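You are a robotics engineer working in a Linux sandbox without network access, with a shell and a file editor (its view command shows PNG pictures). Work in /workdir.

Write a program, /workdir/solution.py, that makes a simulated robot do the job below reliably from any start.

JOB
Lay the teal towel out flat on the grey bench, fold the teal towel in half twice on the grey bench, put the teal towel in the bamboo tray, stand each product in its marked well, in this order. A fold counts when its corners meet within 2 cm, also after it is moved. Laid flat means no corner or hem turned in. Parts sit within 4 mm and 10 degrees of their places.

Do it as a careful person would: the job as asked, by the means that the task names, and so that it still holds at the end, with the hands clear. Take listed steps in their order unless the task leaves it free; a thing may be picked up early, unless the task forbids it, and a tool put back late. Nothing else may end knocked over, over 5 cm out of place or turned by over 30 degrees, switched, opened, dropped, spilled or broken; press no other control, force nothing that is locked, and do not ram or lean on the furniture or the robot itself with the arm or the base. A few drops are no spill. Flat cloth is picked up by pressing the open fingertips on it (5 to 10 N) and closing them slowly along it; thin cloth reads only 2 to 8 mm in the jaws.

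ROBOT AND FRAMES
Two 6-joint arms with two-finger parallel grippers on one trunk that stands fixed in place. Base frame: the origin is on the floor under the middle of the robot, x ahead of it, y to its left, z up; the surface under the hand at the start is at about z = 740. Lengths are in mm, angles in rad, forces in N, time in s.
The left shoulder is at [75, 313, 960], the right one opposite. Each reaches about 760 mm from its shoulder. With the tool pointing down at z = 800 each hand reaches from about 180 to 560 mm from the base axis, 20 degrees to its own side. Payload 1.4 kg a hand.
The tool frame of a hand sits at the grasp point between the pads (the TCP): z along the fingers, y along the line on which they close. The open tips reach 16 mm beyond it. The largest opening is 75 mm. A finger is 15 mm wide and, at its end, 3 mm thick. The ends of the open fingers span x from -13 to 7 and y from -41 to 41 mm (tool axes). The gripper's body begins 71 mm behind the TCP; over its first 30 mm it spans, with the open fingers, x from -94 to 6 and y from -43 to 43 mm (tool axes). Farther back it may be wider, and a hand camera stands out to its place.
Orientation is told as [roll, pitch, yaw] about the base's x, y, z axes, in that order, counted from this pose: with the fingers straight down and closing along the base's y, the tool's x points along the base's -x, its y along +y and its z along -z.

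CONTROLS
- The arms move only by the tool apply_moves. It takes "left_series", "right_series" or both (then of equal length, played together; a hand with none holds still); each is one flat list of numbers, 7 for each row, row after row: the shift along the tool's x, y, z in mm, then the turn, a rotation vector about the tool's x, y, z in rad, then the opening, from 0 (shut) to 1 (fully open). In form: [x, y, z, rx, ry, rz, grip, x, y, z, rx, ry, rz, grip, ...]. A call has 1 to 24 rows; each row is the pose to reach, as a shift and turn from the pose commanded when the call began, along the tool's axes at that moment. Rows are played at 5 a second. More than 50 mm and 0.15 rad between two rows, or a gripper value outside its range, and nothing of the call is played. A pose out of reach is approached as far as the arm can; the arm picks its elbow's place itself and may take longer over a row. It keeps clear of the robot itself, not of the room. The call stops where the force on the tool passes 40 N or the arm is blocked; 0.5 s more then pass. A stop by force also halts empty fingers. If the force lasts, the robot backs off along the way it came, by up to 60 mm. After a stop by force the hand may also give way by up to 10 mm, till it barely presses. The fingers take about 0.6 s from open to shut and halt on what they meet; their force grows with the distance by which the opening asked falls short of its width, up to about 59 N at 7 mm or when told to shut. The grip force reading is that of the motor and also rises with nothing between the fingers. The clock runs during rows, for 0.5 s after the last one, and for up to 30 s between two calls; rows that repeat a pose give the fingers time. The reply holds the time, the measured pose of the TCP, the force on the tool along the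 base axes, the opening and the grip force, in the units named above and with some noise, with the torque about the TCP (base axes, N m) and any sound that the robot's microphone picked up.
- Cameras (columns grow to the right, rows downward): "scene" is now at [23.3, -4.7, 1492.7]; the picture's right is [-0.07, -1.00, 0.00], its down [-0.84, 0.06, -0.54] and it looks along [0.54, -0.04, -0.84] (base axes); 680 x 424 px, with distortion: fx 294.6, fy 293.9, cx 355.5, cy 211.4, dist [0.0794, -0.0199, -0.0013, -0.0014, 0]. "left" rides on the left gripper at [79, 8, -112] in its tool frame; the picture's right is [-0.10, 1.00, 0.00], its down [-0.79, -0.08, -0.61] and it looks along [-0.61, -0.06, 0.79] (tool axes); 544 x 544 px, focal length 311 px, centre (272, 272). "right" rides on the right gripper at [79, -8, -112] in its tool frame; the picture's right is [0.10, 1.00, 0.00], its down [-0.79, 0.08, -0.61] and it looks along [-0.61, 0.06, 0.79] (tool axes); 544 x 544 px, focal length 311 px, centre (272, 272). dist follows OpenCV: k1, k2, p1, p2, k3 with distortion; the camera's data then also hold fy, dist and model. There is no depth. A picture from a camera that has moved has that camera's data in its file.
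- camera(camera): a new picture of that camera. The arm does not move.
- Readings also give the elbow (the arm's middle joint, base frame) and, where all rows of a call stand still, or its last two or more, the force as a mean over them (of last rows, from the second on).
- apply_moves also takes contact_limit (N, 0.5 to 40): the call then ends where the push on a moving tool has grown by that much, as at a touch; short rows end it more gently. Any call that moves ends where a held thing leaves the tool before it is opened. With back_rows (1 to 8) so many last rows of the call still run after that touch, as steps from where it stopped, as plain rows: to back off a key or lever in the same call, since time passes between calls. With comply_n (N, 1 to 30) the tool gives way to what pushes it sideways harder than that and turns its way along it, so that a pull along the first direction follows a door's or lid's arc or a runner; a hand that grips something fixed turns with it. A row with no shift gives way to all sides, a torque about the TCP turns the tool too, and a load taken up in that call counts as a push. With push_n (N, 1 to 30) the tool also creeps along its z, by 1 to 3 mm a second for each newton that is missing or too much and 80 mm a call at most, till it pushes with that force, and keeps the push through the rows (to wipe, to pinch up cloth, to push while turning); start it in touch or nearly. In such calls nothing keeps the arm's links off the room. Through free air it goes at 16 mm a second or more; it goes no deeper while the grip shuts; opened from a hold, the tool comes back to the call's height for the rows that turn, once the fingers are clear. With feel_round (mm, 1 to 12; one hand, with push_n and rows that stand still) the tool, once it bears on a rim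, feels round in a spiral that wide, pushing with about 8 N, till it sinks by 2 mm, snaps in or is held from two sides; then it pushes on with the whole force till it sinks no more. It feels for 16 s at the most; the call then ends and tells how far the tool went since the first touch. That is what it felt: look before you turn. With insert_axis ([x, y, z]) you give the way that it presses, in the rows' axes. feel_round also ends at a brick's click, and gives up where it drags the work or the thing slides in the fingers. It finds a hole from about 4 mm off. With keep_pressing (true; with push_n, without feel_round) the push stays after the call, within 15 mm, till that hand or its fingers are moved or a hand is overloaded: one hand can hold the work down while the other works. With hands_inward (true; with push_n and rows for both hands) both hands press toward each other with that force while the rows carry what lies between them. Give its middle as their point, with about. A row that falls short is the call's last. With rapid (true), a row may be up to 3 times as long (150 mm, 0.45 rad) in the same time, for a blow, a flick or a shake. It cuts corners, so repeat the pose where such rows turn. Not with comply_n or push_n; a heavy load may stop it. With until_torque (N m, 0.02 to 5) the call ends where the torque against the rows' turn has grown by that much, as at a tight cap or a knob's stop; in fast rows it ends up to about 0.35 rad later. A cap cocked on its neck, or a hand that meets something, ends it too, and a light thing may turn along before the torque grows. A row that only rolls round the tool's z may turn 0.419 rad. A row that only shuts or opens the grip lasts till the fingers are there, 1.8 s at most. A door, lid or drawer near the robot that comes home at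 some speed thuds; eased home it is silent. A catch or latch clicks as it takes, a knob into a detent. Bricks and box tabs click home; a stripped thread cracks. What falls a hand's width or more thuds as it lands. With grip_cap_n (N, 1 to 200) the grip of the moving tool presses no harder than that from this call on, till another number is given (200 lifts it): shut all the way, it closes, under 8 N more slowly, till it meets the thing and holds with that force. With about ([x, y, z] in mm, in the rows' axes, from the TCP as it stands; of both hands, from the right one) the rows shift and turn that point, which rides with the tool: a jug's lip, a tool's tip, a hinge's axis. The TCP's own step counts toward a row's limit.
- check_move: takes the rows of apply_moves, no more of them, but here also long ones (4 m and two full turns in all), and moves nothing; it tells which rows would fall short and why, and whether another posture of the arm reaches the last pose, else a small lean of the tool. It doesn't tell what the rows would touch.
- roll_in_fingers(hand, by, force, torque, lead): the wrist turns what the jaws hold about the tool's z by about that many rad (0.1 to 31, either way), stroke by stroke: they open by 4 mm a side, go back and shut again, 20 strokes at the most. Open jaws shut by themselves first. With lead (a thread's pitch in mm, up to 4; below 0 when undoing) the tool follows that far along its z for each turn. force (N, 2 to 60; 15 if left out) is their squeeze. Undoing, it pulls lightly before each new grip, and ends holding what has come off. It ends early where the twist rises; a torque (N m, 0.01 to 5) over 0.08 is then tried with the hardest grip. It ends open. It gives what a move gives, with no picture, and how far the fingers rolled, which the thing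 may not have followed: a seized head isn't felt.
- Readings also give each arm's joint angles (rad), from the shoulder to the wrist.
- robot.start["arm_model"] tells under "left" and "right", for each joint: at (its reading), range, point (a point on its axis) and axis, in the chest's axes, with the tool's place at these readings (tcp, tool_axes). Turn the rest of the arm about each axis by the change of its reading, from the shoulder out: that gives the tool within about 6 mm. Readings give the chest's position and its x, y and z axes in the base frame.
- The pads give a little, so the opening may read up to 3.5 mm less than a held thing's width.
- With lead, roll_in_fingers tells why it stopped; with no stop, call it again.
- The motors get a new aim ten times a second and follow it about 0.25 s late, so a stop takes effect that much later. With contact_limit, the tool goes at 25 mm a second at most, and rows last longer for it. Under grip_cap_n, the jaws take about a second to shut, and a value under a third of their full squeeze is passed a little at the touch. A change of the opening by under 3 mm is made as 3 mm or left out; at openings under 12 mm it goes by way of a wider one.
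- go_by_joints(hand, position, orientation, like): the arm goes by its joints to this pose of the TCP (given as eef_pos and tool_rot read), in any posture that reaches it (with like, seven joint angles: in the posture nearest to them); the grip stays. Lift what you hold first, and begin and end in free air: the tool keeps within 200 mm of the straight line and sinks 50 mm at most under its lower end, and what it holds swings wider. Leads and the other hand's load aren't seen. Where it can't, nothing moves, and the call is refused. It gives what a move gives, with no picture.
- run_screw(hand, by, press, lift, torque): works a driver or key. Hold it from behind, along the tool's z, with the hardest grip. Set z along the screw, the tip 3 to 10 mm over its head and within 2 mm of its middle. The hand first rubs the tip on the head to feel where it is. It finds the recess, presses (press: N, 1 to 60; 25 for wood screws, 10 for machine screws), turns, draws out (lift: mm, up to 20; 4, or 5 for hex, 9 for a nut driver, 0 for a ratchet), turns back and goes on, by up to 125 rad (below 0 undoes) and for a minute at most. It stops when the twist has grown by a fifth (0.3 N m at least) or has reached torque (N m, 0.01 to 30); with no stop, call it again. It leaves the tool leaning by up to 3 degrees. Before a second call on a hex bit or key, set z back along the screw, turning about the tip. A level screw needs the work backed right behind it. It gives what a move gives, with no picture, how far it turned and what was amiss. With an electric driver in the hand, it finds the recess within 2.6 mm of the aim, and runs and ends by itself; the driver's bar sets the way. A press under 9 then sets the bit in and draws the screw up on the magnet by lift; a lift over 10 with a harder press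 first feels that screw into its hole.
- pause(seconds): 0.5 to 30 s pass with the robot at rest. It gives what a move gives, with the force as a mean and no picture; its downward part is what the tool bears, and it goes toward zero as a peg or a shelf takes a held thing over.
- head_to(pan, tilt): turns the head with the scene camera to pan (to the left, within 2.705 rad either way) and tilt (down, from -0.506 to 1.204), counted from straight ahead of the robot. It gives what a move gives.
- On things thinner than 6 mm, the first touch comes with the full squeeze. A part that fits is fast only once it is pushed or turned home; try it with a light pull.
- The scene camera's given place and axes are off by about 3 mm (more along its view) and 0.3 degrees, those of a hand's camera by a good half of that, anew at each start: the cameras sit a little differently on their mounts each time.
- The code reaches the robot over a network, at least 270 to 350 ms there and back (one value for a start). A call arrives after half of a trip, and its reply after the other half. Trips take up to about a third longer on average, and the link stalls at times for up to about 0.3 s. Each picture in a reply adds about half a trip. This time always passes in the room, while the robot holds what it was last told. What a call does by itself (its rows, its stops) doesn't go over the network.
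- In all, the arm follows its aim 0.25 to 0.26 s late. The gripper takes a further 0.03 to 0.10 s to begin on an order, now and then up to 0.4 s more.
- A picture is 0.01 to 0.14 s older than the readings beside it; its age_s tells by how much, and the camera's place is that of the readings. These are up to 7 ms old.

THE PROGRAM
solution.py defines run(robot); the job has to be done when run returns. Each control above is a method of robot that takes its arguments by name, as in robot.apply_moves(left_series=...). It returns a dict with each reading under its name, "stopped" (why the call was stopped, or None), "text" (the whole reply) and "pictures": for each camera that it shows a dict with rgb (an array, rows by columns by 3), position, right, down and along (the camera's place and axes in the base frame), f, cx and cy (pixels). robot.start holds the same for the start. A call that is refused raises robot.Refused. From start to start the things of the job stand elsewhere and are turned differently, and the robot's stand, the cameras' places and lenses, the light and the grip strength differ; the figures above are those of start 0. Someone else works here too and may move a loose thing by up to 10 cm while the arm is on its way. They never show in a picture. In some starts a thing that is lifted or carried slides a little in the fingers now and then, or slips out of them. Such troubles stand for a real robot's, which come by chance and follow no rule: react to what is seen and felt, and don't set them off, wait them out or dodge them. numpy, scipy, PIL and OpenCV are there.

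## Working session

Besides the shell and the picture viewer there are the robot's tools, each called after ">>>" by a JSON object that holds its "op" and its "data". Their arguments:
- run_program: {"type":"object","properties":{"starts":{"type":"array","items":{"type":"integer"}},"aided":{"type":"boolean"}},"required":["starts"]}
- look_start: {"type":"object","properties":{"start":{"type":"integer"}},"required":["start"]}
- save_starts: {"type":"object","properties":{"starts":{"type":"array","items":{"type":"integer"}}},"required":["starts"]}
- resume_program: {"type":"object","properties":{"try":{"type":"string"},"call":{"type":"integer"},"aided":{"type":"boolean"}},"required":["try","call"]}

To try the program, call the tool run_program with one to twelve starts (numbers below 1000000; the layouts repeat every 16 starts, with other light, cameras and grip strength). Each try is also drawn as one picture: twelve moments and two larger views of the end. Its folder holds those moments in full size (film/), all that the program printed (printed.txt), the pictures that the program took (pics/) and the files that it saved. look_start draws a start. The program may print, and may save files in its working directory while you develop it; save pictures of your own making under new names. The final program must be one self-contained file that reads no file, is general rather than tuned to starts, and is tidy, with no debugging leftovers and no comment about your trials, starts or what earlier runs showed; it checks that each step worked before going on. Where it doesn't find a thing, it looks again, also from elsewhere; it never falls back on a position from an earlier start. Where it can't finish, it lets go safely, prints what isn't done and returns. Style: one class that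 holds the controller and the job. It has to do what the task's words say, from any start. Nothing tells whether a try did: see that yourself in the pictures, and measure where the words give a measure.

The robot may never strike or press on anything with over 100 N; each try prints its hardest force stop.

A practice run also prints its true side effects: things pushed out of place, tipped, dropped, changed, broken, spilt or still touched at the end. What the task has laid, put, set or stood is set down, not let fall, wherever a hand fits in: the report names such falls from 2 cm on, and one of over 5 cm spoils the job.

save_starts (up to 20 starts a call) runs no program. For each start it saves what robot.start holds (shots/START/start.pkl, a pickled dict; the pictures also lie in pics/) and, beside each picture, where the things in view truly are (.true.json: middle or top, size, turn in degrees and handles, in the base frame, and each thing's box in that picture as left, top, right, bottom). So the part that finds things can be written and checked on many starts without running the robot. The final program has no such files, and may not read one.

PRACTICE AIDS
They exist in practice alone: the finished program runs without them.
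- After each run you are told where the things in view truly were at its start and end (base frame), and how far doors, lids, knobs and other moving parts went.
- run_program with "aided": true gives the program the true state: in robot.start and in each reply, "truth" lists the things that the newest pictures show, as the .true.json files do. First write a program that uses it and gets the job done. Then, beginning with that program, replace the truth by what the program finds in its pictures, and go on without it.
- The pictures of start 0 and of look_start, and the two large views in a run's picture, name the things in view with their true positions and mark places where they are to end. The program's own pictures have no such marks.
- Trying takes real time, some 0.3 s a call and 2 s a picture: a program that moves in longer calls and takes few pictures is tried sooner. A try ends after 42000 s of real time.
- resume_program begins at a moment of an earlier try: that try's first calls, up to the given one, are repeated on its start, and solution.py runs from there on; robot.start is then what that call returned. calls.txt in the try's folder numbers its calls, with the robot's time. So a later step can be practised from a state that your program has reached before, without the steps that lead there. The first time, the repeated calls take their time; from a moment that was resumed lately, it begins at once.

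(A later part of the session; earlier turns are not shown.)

View /workdir/tmp/a.png

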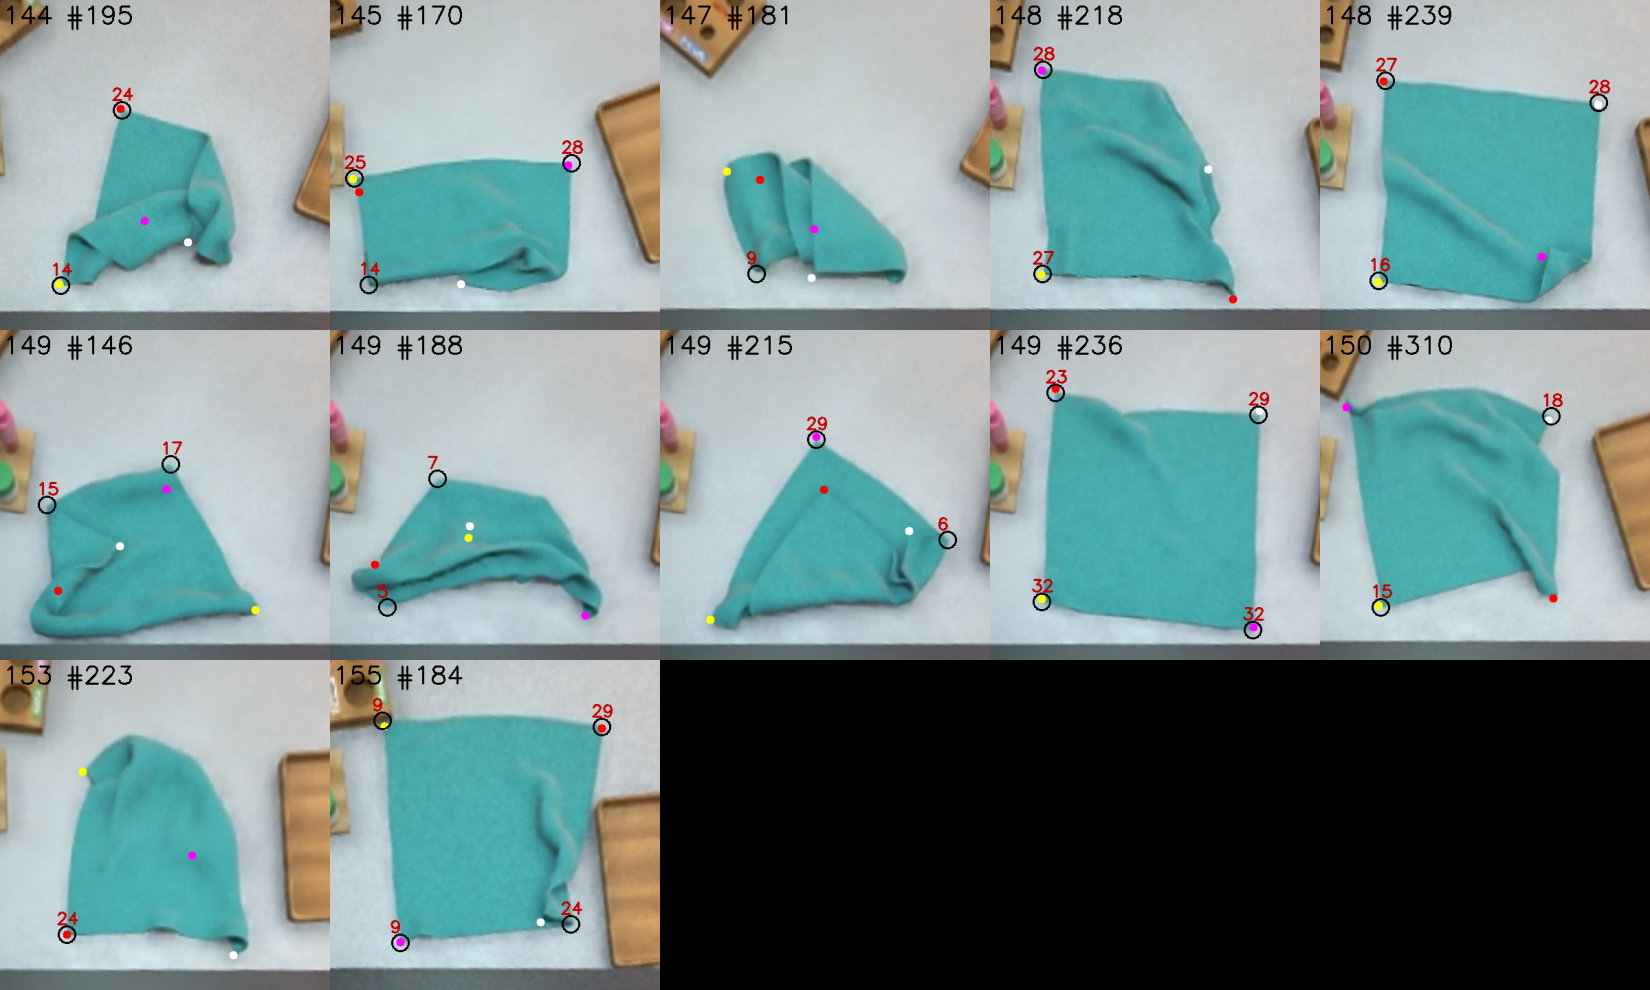

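```bash
cd /workdir && wc -l src/*.py dev/*.py | tail -40 && cat src/a_head.py src/b_arm.py
```

```text
    16 dev/seq.py
    20 dev/showheld.py
    15 dev/showlook.py
    17 dev/showsight.py
    23 dev/sighteval.py
    16 dev/tabs.py
    12 dev/top.py
    54 dev/track.py
    10 dev/trackstat.py
     8 dev/v1.py
    19 dev/v2.py
    10 dev/v3.py
     9 dev/v4.py
    11 dev/v5.py
    14 dev/v6.py
    10 dev/wlog.py
    26 dev/x1.py
    32 dev/x10.py
    23 dev/x11.py
    29 dev/x12.py
     7 dev/x13.py
    23 dev/x14.py
    49 dev/x15.py
    54 dev/x16.py
    12 dev/x17.py
    19 dev/x18.py
    33 dev/x19.py
    22 dev/x2.py
    67 dev/x20.py
    85 dev/x21.py
     5 dev/x22.py
    12 dev/x3.py
    14 dev/x4.py
    27 dev/x5.py
    15 dev/x6.py
    10 dev/x7.py
    23 dev/x8.py
    14 dev/x9.py
    13 dev/zoom.py
  3472 total
"""Lay the towel flat, fold it twice, put it in the tray and stand the products in the caddy.

Lengths are in mm and angles in degrees, unless a name or comment says otherwise. A pose is a pair
(position, rotation matrix) in the base frame. The job thinks in true poses: the arms' joint offsets
are measured with the cameras first, and every command and reading is corrected for them.
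"""
from contextlib import suppress
from functools import cache
from itertools import product

import cv2
import numpy as np
from scipy.ndimage import gaussian_filter1d, minimum_filter1d
from scipy.spatial.transform import Rotation

HANDS = ("left", "right")
SIDE = {"left": 1, "right": -1}
UP = np.array([0.0, 0.0, 1.0])
TOOL_DOWN = np.diag([-1.0, 1.0, -1.0])
TIP = 16.0          # the fingertips reach this far beyond the TCP
OPEN = 75.0
BENCH = 740.0
CLOTH = 745.0       # the top of one layer of towel
SAFE = 912.0        # from this height a hand and what it holds pass over the tallest product
DECK = (155, 865)   # the robot's own deck ends at this x and this z
TOWEL = 315.0
CADDY_TOP = 760.0
WELL_FLOOR = 747.0
WOOD = np.array([0.80, 0.56, 0.31])  # colours are relative to the bench's grey

# Balls (x, y, z, radius) in the tool frame that cover the camera, the wrist and the gripper's body.
BALLS = np.array([[92, 0, -115, 20], [-44, 0, -166, 42], [-44, 0, -110, 42],
                  [-5, 28, -80, 18], [-5, -28, -80, 18], [-85, 28, -80, 18], [-85, -28, -80, 18]])

# By the number of layers: where a corner is pinched (along and across), the opening, the fingers' roll, how much
# that grows as they close, their least tilt, and the least gap that shows all the layers to be in the jaws.
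PINCHES = {1: (19, 16, 42, 5, 0, 0, 0), 2: (13, 21, 54, 10, 20, 35, 3.2), 4: (6, 76, 48, 18, 20, 0, 5.3)}
# By the number of layers and the hand: how far short of the near corner the hand lets go, and how far inwards.
# The first fold is laid a little askew, as the outer layer loses that much on its longer way round the second.
FOLDS = {1: {"right": (26, -10), "left": (31, 7)}, 2: {"right": (27, -1), "left": (27, -14)}}
NEAT = 22.5         # corners that meet within 2 cm look at most this far apart, with the cloth's thickness
ATTEMPTS = 8

SPINS = range(-180, 180, 20)  # the grasps that are considered for a product
TILTS = (0, 10, 20, 30, 35, 40, 45, 50, 55, 60)
ANY_TILTS = range(-130, 131, 10)
TIGHT = -10         # the least clearance of a grasp that is tried
NUDGES = ((0, 0), (-1.2, 0), (1.5, 0), (0, 0), (-3, 0), (3, 0), (0, 1.5), (0, -1.5))  # ahead and aside, try by try
GRIP = 30           # N
# The hand camera's views of things near the left arm and far from it: distance, yaw, tilt and roll.
NEAR_VIEWS = [(260, 70, 20, 0), (260, 0, 20, 0), (260, -70, 20, 0)]
FAR_VIEWS = [(280, -60, 20, 30), (340, 0, 35, 0), (280, 60, 20, -30)]

# Each product's radius and height, the radius of its cap and the cap's colour.
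SHAPES = {
    "cleanser": (16, 88, 11.2, (1.15, 1.10, 1.05)),
    "toner": (14, 80, 9.8, (1.15, 0.60, 0.80)),
    "serum": (12, 66, 8.4, (1.00, 0.48, 0.16)),
    "mask": (21, 42, 20.7, (0.42, 0.90, 0.58)),
    "cream": (18, 40, 17.7, (0.60, 0.38, 0.80)),
    "eye gel": (9.5, 56, 6.6, (0.33, 0.53, 0.85)),
}

# Each product's well in the caddy's frame (x, y, radius) and the colour of the well's label.
WELLS = {
    "cleanser": (-64, 38.3, 17.2, (1.12, 1.06, 1.00)),
    "toner": (0, 38.3, 15.2, (0.95, 0.42, 0.52)),
    "serum": (64, 38.3, 13.2, (0.95, 0.40, 0.12)),
    "mask": (-64, -23.9, 22.2, (0.35, 0.75, 0.45)),
    "cream": (0, -23.9, 19.2, (0.60, 0.37, 0.72)),
    "eye gel": (64, -23.9, 10.7, (0.30, 0.45, 0.75)),
}


# ------------------------------------------------------------------ geometry

def heading(angle):
    return np.array([np.cos(np.radians(angle)), np.sin(np.radians(angle)), 0.0])


def bearing(v):
    return np.degrees(np.arctan2(v[1], v[0]))


def unit(v):
    return v / np.maximum(np.linalg.norm(v, axis=-1, keepdims=True), 1e-9)


def at_height(p, z):
    return np.array([p[0], p[1], z], float)


def turn(vector):
    return Rotation.from_rotvec(vector).as_matrix()


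def rotvec(R):
    return Rotation.from_matrix(R).as_rotvec()


def halfway(R, S):
    return turn(rotvec(S @ R.T) / 2) @ R


def swing(a, b):
    """The least rotation that takes the direction a to b."""
    return turn(unit(np.cross(a, b)) * np.arccos(np.clip(unit(a) @ unit(b), -1, 1)))


def wrapped(angle):
    return (angle + 180) % 360 - 180


def squared(angle):
    """The angle from the nearest of the base's axes."""
    return (angle + 45) % 90 - 45


def facing(yaw=0.0, tilt=0.0, roll=0.0):
    """A tool orientation. With a positive tilt the fingers point towards yaw, away from the camera."""
    return Rotation.from_euler("ZYX", [yaw, -tilt, roll], degrees=True).as_matrix() @ TOOL_DOWN


def leaning(R, towards, angle):
    """R with the fingers swung by angle towards a bearing."""
    return turn(np.radians(angle) * heading(towards - 90)) @ R


def by_tips(p, R):
    """The pose that puts the middle of the fingertips at p."""
    return np.asarray(p, float) - TIP * R[:, 2], R


def in_base(tool, held):
    """A product's pose in the base frame, from the tool's pose and its own in the tool's frame."""
    p, R = tool
    return np.r_[p + R @ held[:3], R @ held[3:]]


def in_tool(tool, pose):
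    p, R = tool
    return np.r_[(pose[:3] - p) @ R, pose[3:] @ R]


def arm_base(hand):
    return np.array([60.0, 300.0 * SIDE[hand], 960.0])


def arm_joints(hand, p, R):
    """A point on each joint's axis, the axes, the share of each of the arm's ten errors (six offsets and
    four gains) in each joint's angle, and the angle that is left to the nearest joint limit."""
    base = arm_base(hand)
    wrist = p - 166.5 * R[:, 2] - 44.3 * R[:, 0]
    out = heading(bearing(wrist - base))
    across = np.cross(UP, out)
    pitch = np.arctan2(R[:, 2] @ out, R[2, 2]) % (2 * np.pi)
    link = out * np.sin(pitch) + UP * np.cos(pitch)
    shoulder, knuckle = base + 20 * out, wrist - 73.8 * link
    span = knuckle - shoulder
    bend = np.arccos(np.clip((span @ span - 264 ** 2 - 252.2 ** 2) / (2 * 264 * 252.2), -1, 1))
    lift = np.arctan2(span @ out, span[2]) - np.arctan2(252.2 * np.sin(bend), 264 + 252.2 * np.cos(bend))
    elbow = shoulder + 264 * (out * np.sin(lift) + UP * np.cos(lift))
    normal = np.cross(across, link)
    roll = np.arctan2(R[:, 0] @ np.cross(R[:, 2], normal), R[:, 0] @ normal)
    spare = min(1.536 - abs(pitch - lift - bend - 0.24), 2.06 - abs(roll), 2.8 - bend,
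                (510 - np.linalg.norm(span)) / 150)
    gains = np.eye(6, 4) * [np.arctan2(out[1], out[0]), lift - 0.6, bend - 1.5, pitch - lift - bend - 0.8]
    return (np.array([base, shoulder, elbow, knuckle, wrist, wrist]),
            np.array([UP, across, across, across, -normal, R[:, 2]]), np.c_[np.eye(6), gains], np.degrees(spare))


def wrist_balls(hand, p, R):
    """Balls (x, y, z, radius) that cover the hand, the wrist and its motors."""
    pivots, axes, _, _ = arm_joints(hand, p, R)
    return np.r_[np.c_[BALLS[:, :3] @ R.T + p, BALLS[:, 3]],
                 [[*(pivots[4] + 72 * axes[4]), 40], [*pivots[3], 45], [*(0.7 * pivots[3] + 0.3 * pivots[2]), 40]]]


def hand_balls(opening):
    """Balls (x, y, z, radius) in the tool frame that cover the hand closely; the fingers' ends come first."""
    fingers = [(x, side * (opening / 2 + y), z, 2) for z, thick, back in
               ((15, 2, -7), (0, 6, -22), (-16, 11, -40), (-32, 17, -59), (-50, 25, -80), (-70, 25, -80))
               for side in (-1, 1) for x in (5, back / 2, back) for y in (1, thick)]
    body = [(x, y, z, 12) for x in (-6, -44, -82) for y in (-31, -10, 10, 31) for z in (-83, -105)]
    return np.r_[fingers, body, [(x, 0, -108, 12) for x in (15, 35, 55)], BALLS[:3]]


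def project(view, points):
    """Pixels of points; points behind the camera land far outside the picture."""
    x, y, z = np.moveaxis((np.asarray(points, float) - view["eye"]) @ view["axes"], -1, 0)
    x, y = (np.where(z > 10, v / np.maximum(z, 10), 9).clip(-2, 2) for v in (x, y))
    k1, k2, p1, p2 = view["dist"][:4]
    r = x * x + y * y
    s = 1 + k1 * r + k2 * r * np.minimum(r, 2.5)
    return np.stack([x * s + 2 * p1 * x * y + p2 * (r + 2 * x * x),
                     y * s + 2 * p2 * x * y + p1 * (r + 2 * y * y)], -1) * view["focal"] + view["centre"]


def locate(view, pixels, z):
    """The points at height z that show at these pixels."""
    aim = (np.asarray(pixels, float) - view["centre"]) / view["focal"]
    ray = aim.copy()
    for _ in range(8):
        points = view["eye"] + 100 * np.concatenate([ray, np.ones_like(ray[..., :1])], -1) @ view["axes"].T
        ray += aim - (project(view, points) - view["centre"]) / view["focal"]
    rays = points - view["eye"]
    return view["eye"] + rays * ((z - view["eye"][2]) / np.minimum(rays[..., 2], -1e-6))[..., None]


def sample(image, pixels, outside=0):
    """Image values at an array of pixels with two leading dimensions."""
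    return cv2.remap(image, pixels.astype("f4"), None, cv2.INTER_LINEAR, borderValue=(outside,) * 3)


def relative(pose, points):
    """Points of the base frame in a thing's own frame."""
    return placed((0, 0, -pose[2]), points - at_height(pose, 0))


def ground(x0, x1, y0, y1, z, step):
    """A level grid of points: its columns run along x and its rows along y."""
    x, y = np.meshgrid(np.arange(x0, x1, step), np.arange(y0, y1, step))
    return np.dstack([x, y, np.full(x.shape, z)]).astype(float)


def placed(pose, points):
    """Points of a thing's own frame in the base frame; its pose is (x, y, yaw)."""
    return np.asarray(points, float) @ turn(np.radians(pose[2]) * UP).T + at_height(pose, 0)


# ------------------------------------------------------------------ edge models
# An edge model is a list of (candidates, normal, contrast, coarse). Of the candidate points the one that lies
# outermost in a picture makes the edge; contrast weighs the colour step that is met going along the normal.

def box_edges(half, profile, contrast, spacing, margin, coarse=True, centre=(0, 0), sides=(0, 90, 180, 270)):
    edges = []
    for angle in sides:
        normal, along = heading(angle), heading(angle + 90)
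        reach, length = abs(normal[:2] @ half), abs(along[:2] @ half) - margin
        for t in np.linspace(-length, length, max(3, int(2 * length / spacing))):
            points = [at_height(centre, z) + (reach + out) * normal + t * along for out, z in profile]
            edges.append(((points * 3)[:3], normal, contrast, coarse))
    return edges


def caddy_edges():
    edges = box_edges((100, 65), [(0, BENCH), (0, CADDY_TOP)], (-0.6, 0, 1), 8, 6)
    for x, y, radius, colour in WELLS.values():
        for normal in map(heading, range(0, 360, 12)):
            edges.append(([(x, y, CADDY_TOP) + radius * normal] * 3, normal, (1, 0.7, 0.3), False))
        edges += box_edges((25.2, 5.8), [(0, CADDY_TOP)], unit(WOOD - colour), 6, 3, False, (x, label_row(y)))
    return edges


def label_row(well_y):
    return 13.8 if well_y > 0 else -54.9


def product_model(name):
    """A product as seen from the side, with x across, y towards the camera and z along its axis from its middle:
    points on its edges, the edges' directions, the end face that each needs in view, and points in its cap."""
    radius, height, cap, _ = SHAPES[name]
    top = height / 2
    edges = [((side * (radius if z < top - 21 else cap), 0, z), UP, 0)
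             for side in (-1, 1) for z in np.r_[np.linspace(5 - top, top - 24, 5), top - 13, top - 5]]
    for angle in range(15, 360, 30):
        edges.append((cap * heading(angle) + top * UP, heading(angle + 90), angle > 180))
    for angle in range(30, 360, 60):
        edges.append(((radius - 0.7) * heading(angle) - top * UP, heading(angle + 90), -(angle > 180)))
    inside = [(x * cap, y * cap, top + z) for x, y, z in ((0, 0.3, -2), (-0.6, 0, -4), (0.6, 0, -4), (0, 1, -8))]
    return *(np.array(column, float) for column in zip(*edges)), np.array(inside)


def product_outline(name, pose, eye):
    """Points on a product's exact outline as seen from the eye, the outline's normals there, and each point's
    part: 0 for the sides, 1 for the foot and 2 for the cap's end."""
    radius, height, cap, _ = SHAPES[name]
    axis = unit(pose[3:])
    across = unit(np.cross(eye - pose[:3], axis))
    towards = np.cross(axis, across)
    z = np.r_[3:height - 24:2, height - 11:height - 1:2][:, None]
    r = np.where(z < height - 24, radius, cap)
    sine = (r / ((eye - pose[:3]) @ towards)).clip(0, 1)
    normals = [sine * towards + side * np.sqrt(1 - sine ** 2) * across for side in (-1, 1)]
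    points = [pose[:3] + (z - height / 2) * axis + r * normal for normal in normals]
    angles = np.radians(np.arange(4, 360, 8))[:, None]
    out = np.cos(angles) * across + np.sin(angles) * towards
    for end, r, rounding in ((-axis, radius, 2.0), (axis, cap, 0.8)):
        rim = pose[:3] + (height / 2 - rounding) * end + (r - rounding) * out
        outermost = ((eye - rim) * out).sum(1) * ((eye - rim) @ end) < 0
        normal = unit(np.cross(np.cross(axis, out), eye - rim))
        normal *= np.sign((normal * (out + end)).sum(1, keepdims=True))
        points.append((rim + rounding * normal)[outermost])
        normals.append(normal[outermost])
    return np.concatenate(points), np.concatenate(normals), np.repeat([0, 0, 1, 2], list(map(len, points)))


def underside(name, poses):
    """The height of a product's lowest point."""
    x, y, z = unit(poses[..., 3:]).T
    return poses[..., 2] - SHAPES[name][1] / 2 * abs(z) - SHAPES[name][0] * np.hypot(x, y)


def righted(pose):
    """A product's pose, made upright if it nearly is."""
    return np.r_[pose[:3], UP] if pose[5] > 0.99 else pose


def chroma(rgb):
    log = np.log(np.asarray(rgb, "f4") + 0.06)
    return log - log.mean(-1, keepdims=True)


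EDGES = {name: [np.array(column) for column in zip(*edges)] for name, edges in {
    "bench": box_edges((425, 596), [(0, BENCH)], (-0.3, -0.3, -0.3), 12, 15),
    "tray": box_edges((120, 120), [(0, BENCH), (0, BENCH + 20), (-2, BENCH + 22)], (-0.6, 0, 1), 8, 16),
    "caddy": caddy_edges(),
}.items()}
FURNITURE = list(EDGES)


class Unfinished(Exception):
    """A step of the job can't be completed."""


class Job:
    """The controller of the two arms and the job that it does."""

    def __init__(self, robot):
        self.robot = robot
        self.reading = robot.start
        self.errors = {hand: np.zeros(10) for hand in HANDS}  # of the joints' readings, see arm_joints
        self.mounts = {camera: np.zeros(6) for camera in HANDS + ("scene",)}
        self.sent = {hand: self.read_pose(hand) for hand in HANDS}  # the commanded poses, in the readings' terms
        self.opening = {hand: OPEN for hand in HANDS}
        self.things = {}    # name: (x, y, yaw)
        self.products = {}  # name: middle and axis, as last seen
        self.stood = set()  # the products that are in their wells
        self.head = robot.start["head pan, tilt"]
        self.taken_at = None  # where the left hand can set down the product that it holds
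        self.trails = 0     # how often the towel has been trailed over the bench
        self.lane = 0.0     # y of the middle of the free strip of bench in front of the robot

    # -------------------------------------------------------------- poses

    def read_pose(self, hand):
        angles = self.reading[hand + "_tool_rot"]
        return np.array(self.reading[hand + "_eef_pos"]), Rotation.from_euler("xyz", angles).as_matrix() @ TOOL_DOWN

    def true_pose(self, hand, p, R):
        """Where the tool truly is when it reads as (p, R)."""
        pivots, axes, shares, _ = arm_joints(hand, p, R)
        for pivot, twist in zip(pivots[::-1], turn(axes * (shares @ self.errors[hand])[:, None])[::-1]):
            p, R = pivot + twist @ (p - pivot), twist @ R
        return p, R

    def as_read(self, hand, p, R):
        """How the tool reads when it truly is at (p, R)."""
        read_p, read_R = p, R
        for _ in range(4):
            true_p, true_R = self.true_pose(hand, read_p, read_R)
            read_p, read_R = read_p + p - true_p, turn(rotvec(R @ true_R.T @ read_R))
        return read_p, read_R

    def pose(self, hand):
        return self.true_pose(hand, *self.read_pose(hand))

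    def aim(self, hand, shift=(0, 0, 0)):
        """The commanded pose, shifted."""
        p, R = self.true_pose(hand, *self.sent[hand])
        return p + shift, R

    def tips(self, hand):
        p, R = self.pose(hand)
        return p + TIP * R[:, 2]

    def gap(self, hand):
        return self.reading[hand + "_finger_gap"]

    def room(self, hand, p, R):
        """How well a pose keeps clear of the joint limits, the robot's deck and the bench; below zero it doesn't."""
        balls, radii = BALLS[:, :3] @ R.T + p, BALLS[:, 3]
        deck = np.maximum(balls[:, 0] - DECK[0], balls[:, 2] - DECK[1]) - radii
        return min(arm_joints(hand, *self.as_read(hand, p, R))[3], deck.min() / 2, (balls[:, 2] - radii - BENCH).min())

    def eased(self, hand, tips, R):
        """The pose with the fingertips at tips and, of the orientations near R that have room, the nearest."""
        out = bearing(np.asarray(tips) - arm_base(hand))
        best = (-np.inf, None)
        for twist, lean in sorted(product((0, 6, -6, 12, -12, 20, -20), (0, 7, -7, 14, -14, 21, 28, 36, 45)),
                                  key=np.linalg.norm):
            pose = by_tips(tips, leaning(turn(np.radians(twist) * UP) @ R, out, lean))
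            room = self.room(hand, *pose)
            if room > 3:
                return pose
            best = max(best, (room, pose), key=lambda option: option[0])
        return best[1]

    def station(self, spots):
        """Poses for the hands' (fingertips, orientation): eased, and leaning inwards if the wrists would meet."""
        for lean in range(0, 36, 5):
            middle = np.mean([tips for tips, _ in spots.values()], 0)
            poses = {hand: self.eased(hand, tips, leaning(R, bearing(middle - tips), lean))
                     for hand, (tips, R) in spots.items()}
            if len(poses) == 1:
                break
            a, b = (wrist_balls(hand, *self.as_read(hand, *pose)) for hand, pose in poses.items())
            if (np.linalg.norm(a[:, None, :3] - b[:, :3], axis=2) - a[:, 3:] - b[:, 3]).min() > 35:
                break
        return poses

    # -------------------------------------------------------------- moving

    def play(self, rows, **options):
        """Play each hand's rows of (position, rotation, opening in mm). Tells whether they all ran."""
        for first in range(0, len(next(iter(rows.values()))), 24):
            series = {}
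            for hand, own in rows.items():
                origin, frame = self.sent[hand]
                numbers = series[hand + "_series"] = []
                for p, R, self.opening[hand] in own[first:first + 24]:
                    p, R = self.sent[hand] = self.as_read(hand, p, R)
                    numbers += np.r_[(p - origin) @ frame, rotvec(frame.T @ R), self.opening[hand] / OPEN].tolist()
            self.reading = self.robot.apply_moves(**series, **options)
            ran = not self.reading["stopped"] and "out of reach" not in self.reading["text"]
            if not ran or "push_n" in options:
                self.sent.update({hand: self.read_pose(hand) for hand in rows})
            if not ran:
                return False
        return True

    def move(self, paths, step=40, opening=None, rest=1, **options):
        """Move the hands together, each through its list of poses, in rows of at most step mm."""
        rows = {hand: [self.aim(hand)] for hand in paths}
        for poses in zip(*paths.values()):
            legs = {hand: (*rows[hand][-1], p - rows[hand][-1][0], rotvec(R @ rows[hand][-1][1].T))
                    for hand, (p, R) in zip(paths, poses)}
            count = 1 + int(max(max(np.linalg.norm(shift) / step, np.linalg.norm(twist) / 0.13)
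                                for _, _, shift, twist in legs.values()))
            for hand, (p, R, shift, twist) in legs.items():
                rows[hand] += [(p + shift * i / count, turn(twist * i / count) @ R) for i in range(1, count + 1)]
        return self.play({hand: [(*pose, self.opening[hand] if opening is None else opening)
                                 for pose in own[1:] + own[-1:] * rest] for hand, own in rows.items()}, **options)

    def shift(self, hands, by, **options):
        return self.move({hand: [self.aim(hand, by)] for hand in hands}, **options)

    def carry(self, stations, **options):
        """Move through stations, each the (fingertips, orientation) of every hand that moves."""
        poses = [self.station(spots) for spots in stations]
        return self.move({hand: [pose[hand] for pose in poses] for hand in poses[0]}, **options)

    def travel(self, poses, **options):
        """Take the hands to these poses by a way that passes over everything on the bench. Where the arms are
        stopped, they back away from the robot and from each other and try again."""
        for _ in range(3):
            stations = [{} for _ in range(6)]
            for hand, (p, R) in poses.items():
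                start, start_R = self.aim(hand)
                start, end = start + TIP * start_R[:, 2], p + TIP * R[:, 2]
                middle_R = halfway(start_R, R)
                if np.linalg.norm(rotvec(R @ start_R.T)) > 2:  # the short way round may pass the wrist's stop
                    middle_R = facing(bearing((start + end) / 2 - arm_base(hand)), 20)
                turns = start_R, halfway(start_R, middle_R), middle_R, halfway(middle_R, R), R
                for station, tips, own_R in zip(stations, np.linspace(start, end, 5), turns):
                    station[hand] = at_height(tips, max(tips[2], SAFE - TIP)), own_R
                stations[-1][hand] = end, R
            self.carry(stations, **options)
            off = max(np.linalg.norm(self.tips(hand) - tips) for hand, (tips, _) in stations[-1].items())
            if 12 < off < 35:
                self.sent.update({hand: self.read_pose(hand) for hand in poses})
                self.carry(stations[-1:], **options)
            if off < 35:
                return True
            for hand in poses:
                ahead = np.clip(340 - self.pose(hand)[0][0], -30, 45)
                self.shift([hand], (ahead, 15 * SIDE[hand], 25), step=15)
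        return False

    def park(self, hands=HANDS):
        """Move the hands out of the scene camera's view of the bench."""
        places = {hand: np.array([260, 470 * SIDE[hand], 960]) for hand in hands}
        poses = {hand: (p, facing()) for hand, p in places.items() if np.linalg.norm(self.pose(hand)[0] - p) > 20}
        if poses:
            self.travel(poses, step=46)
```

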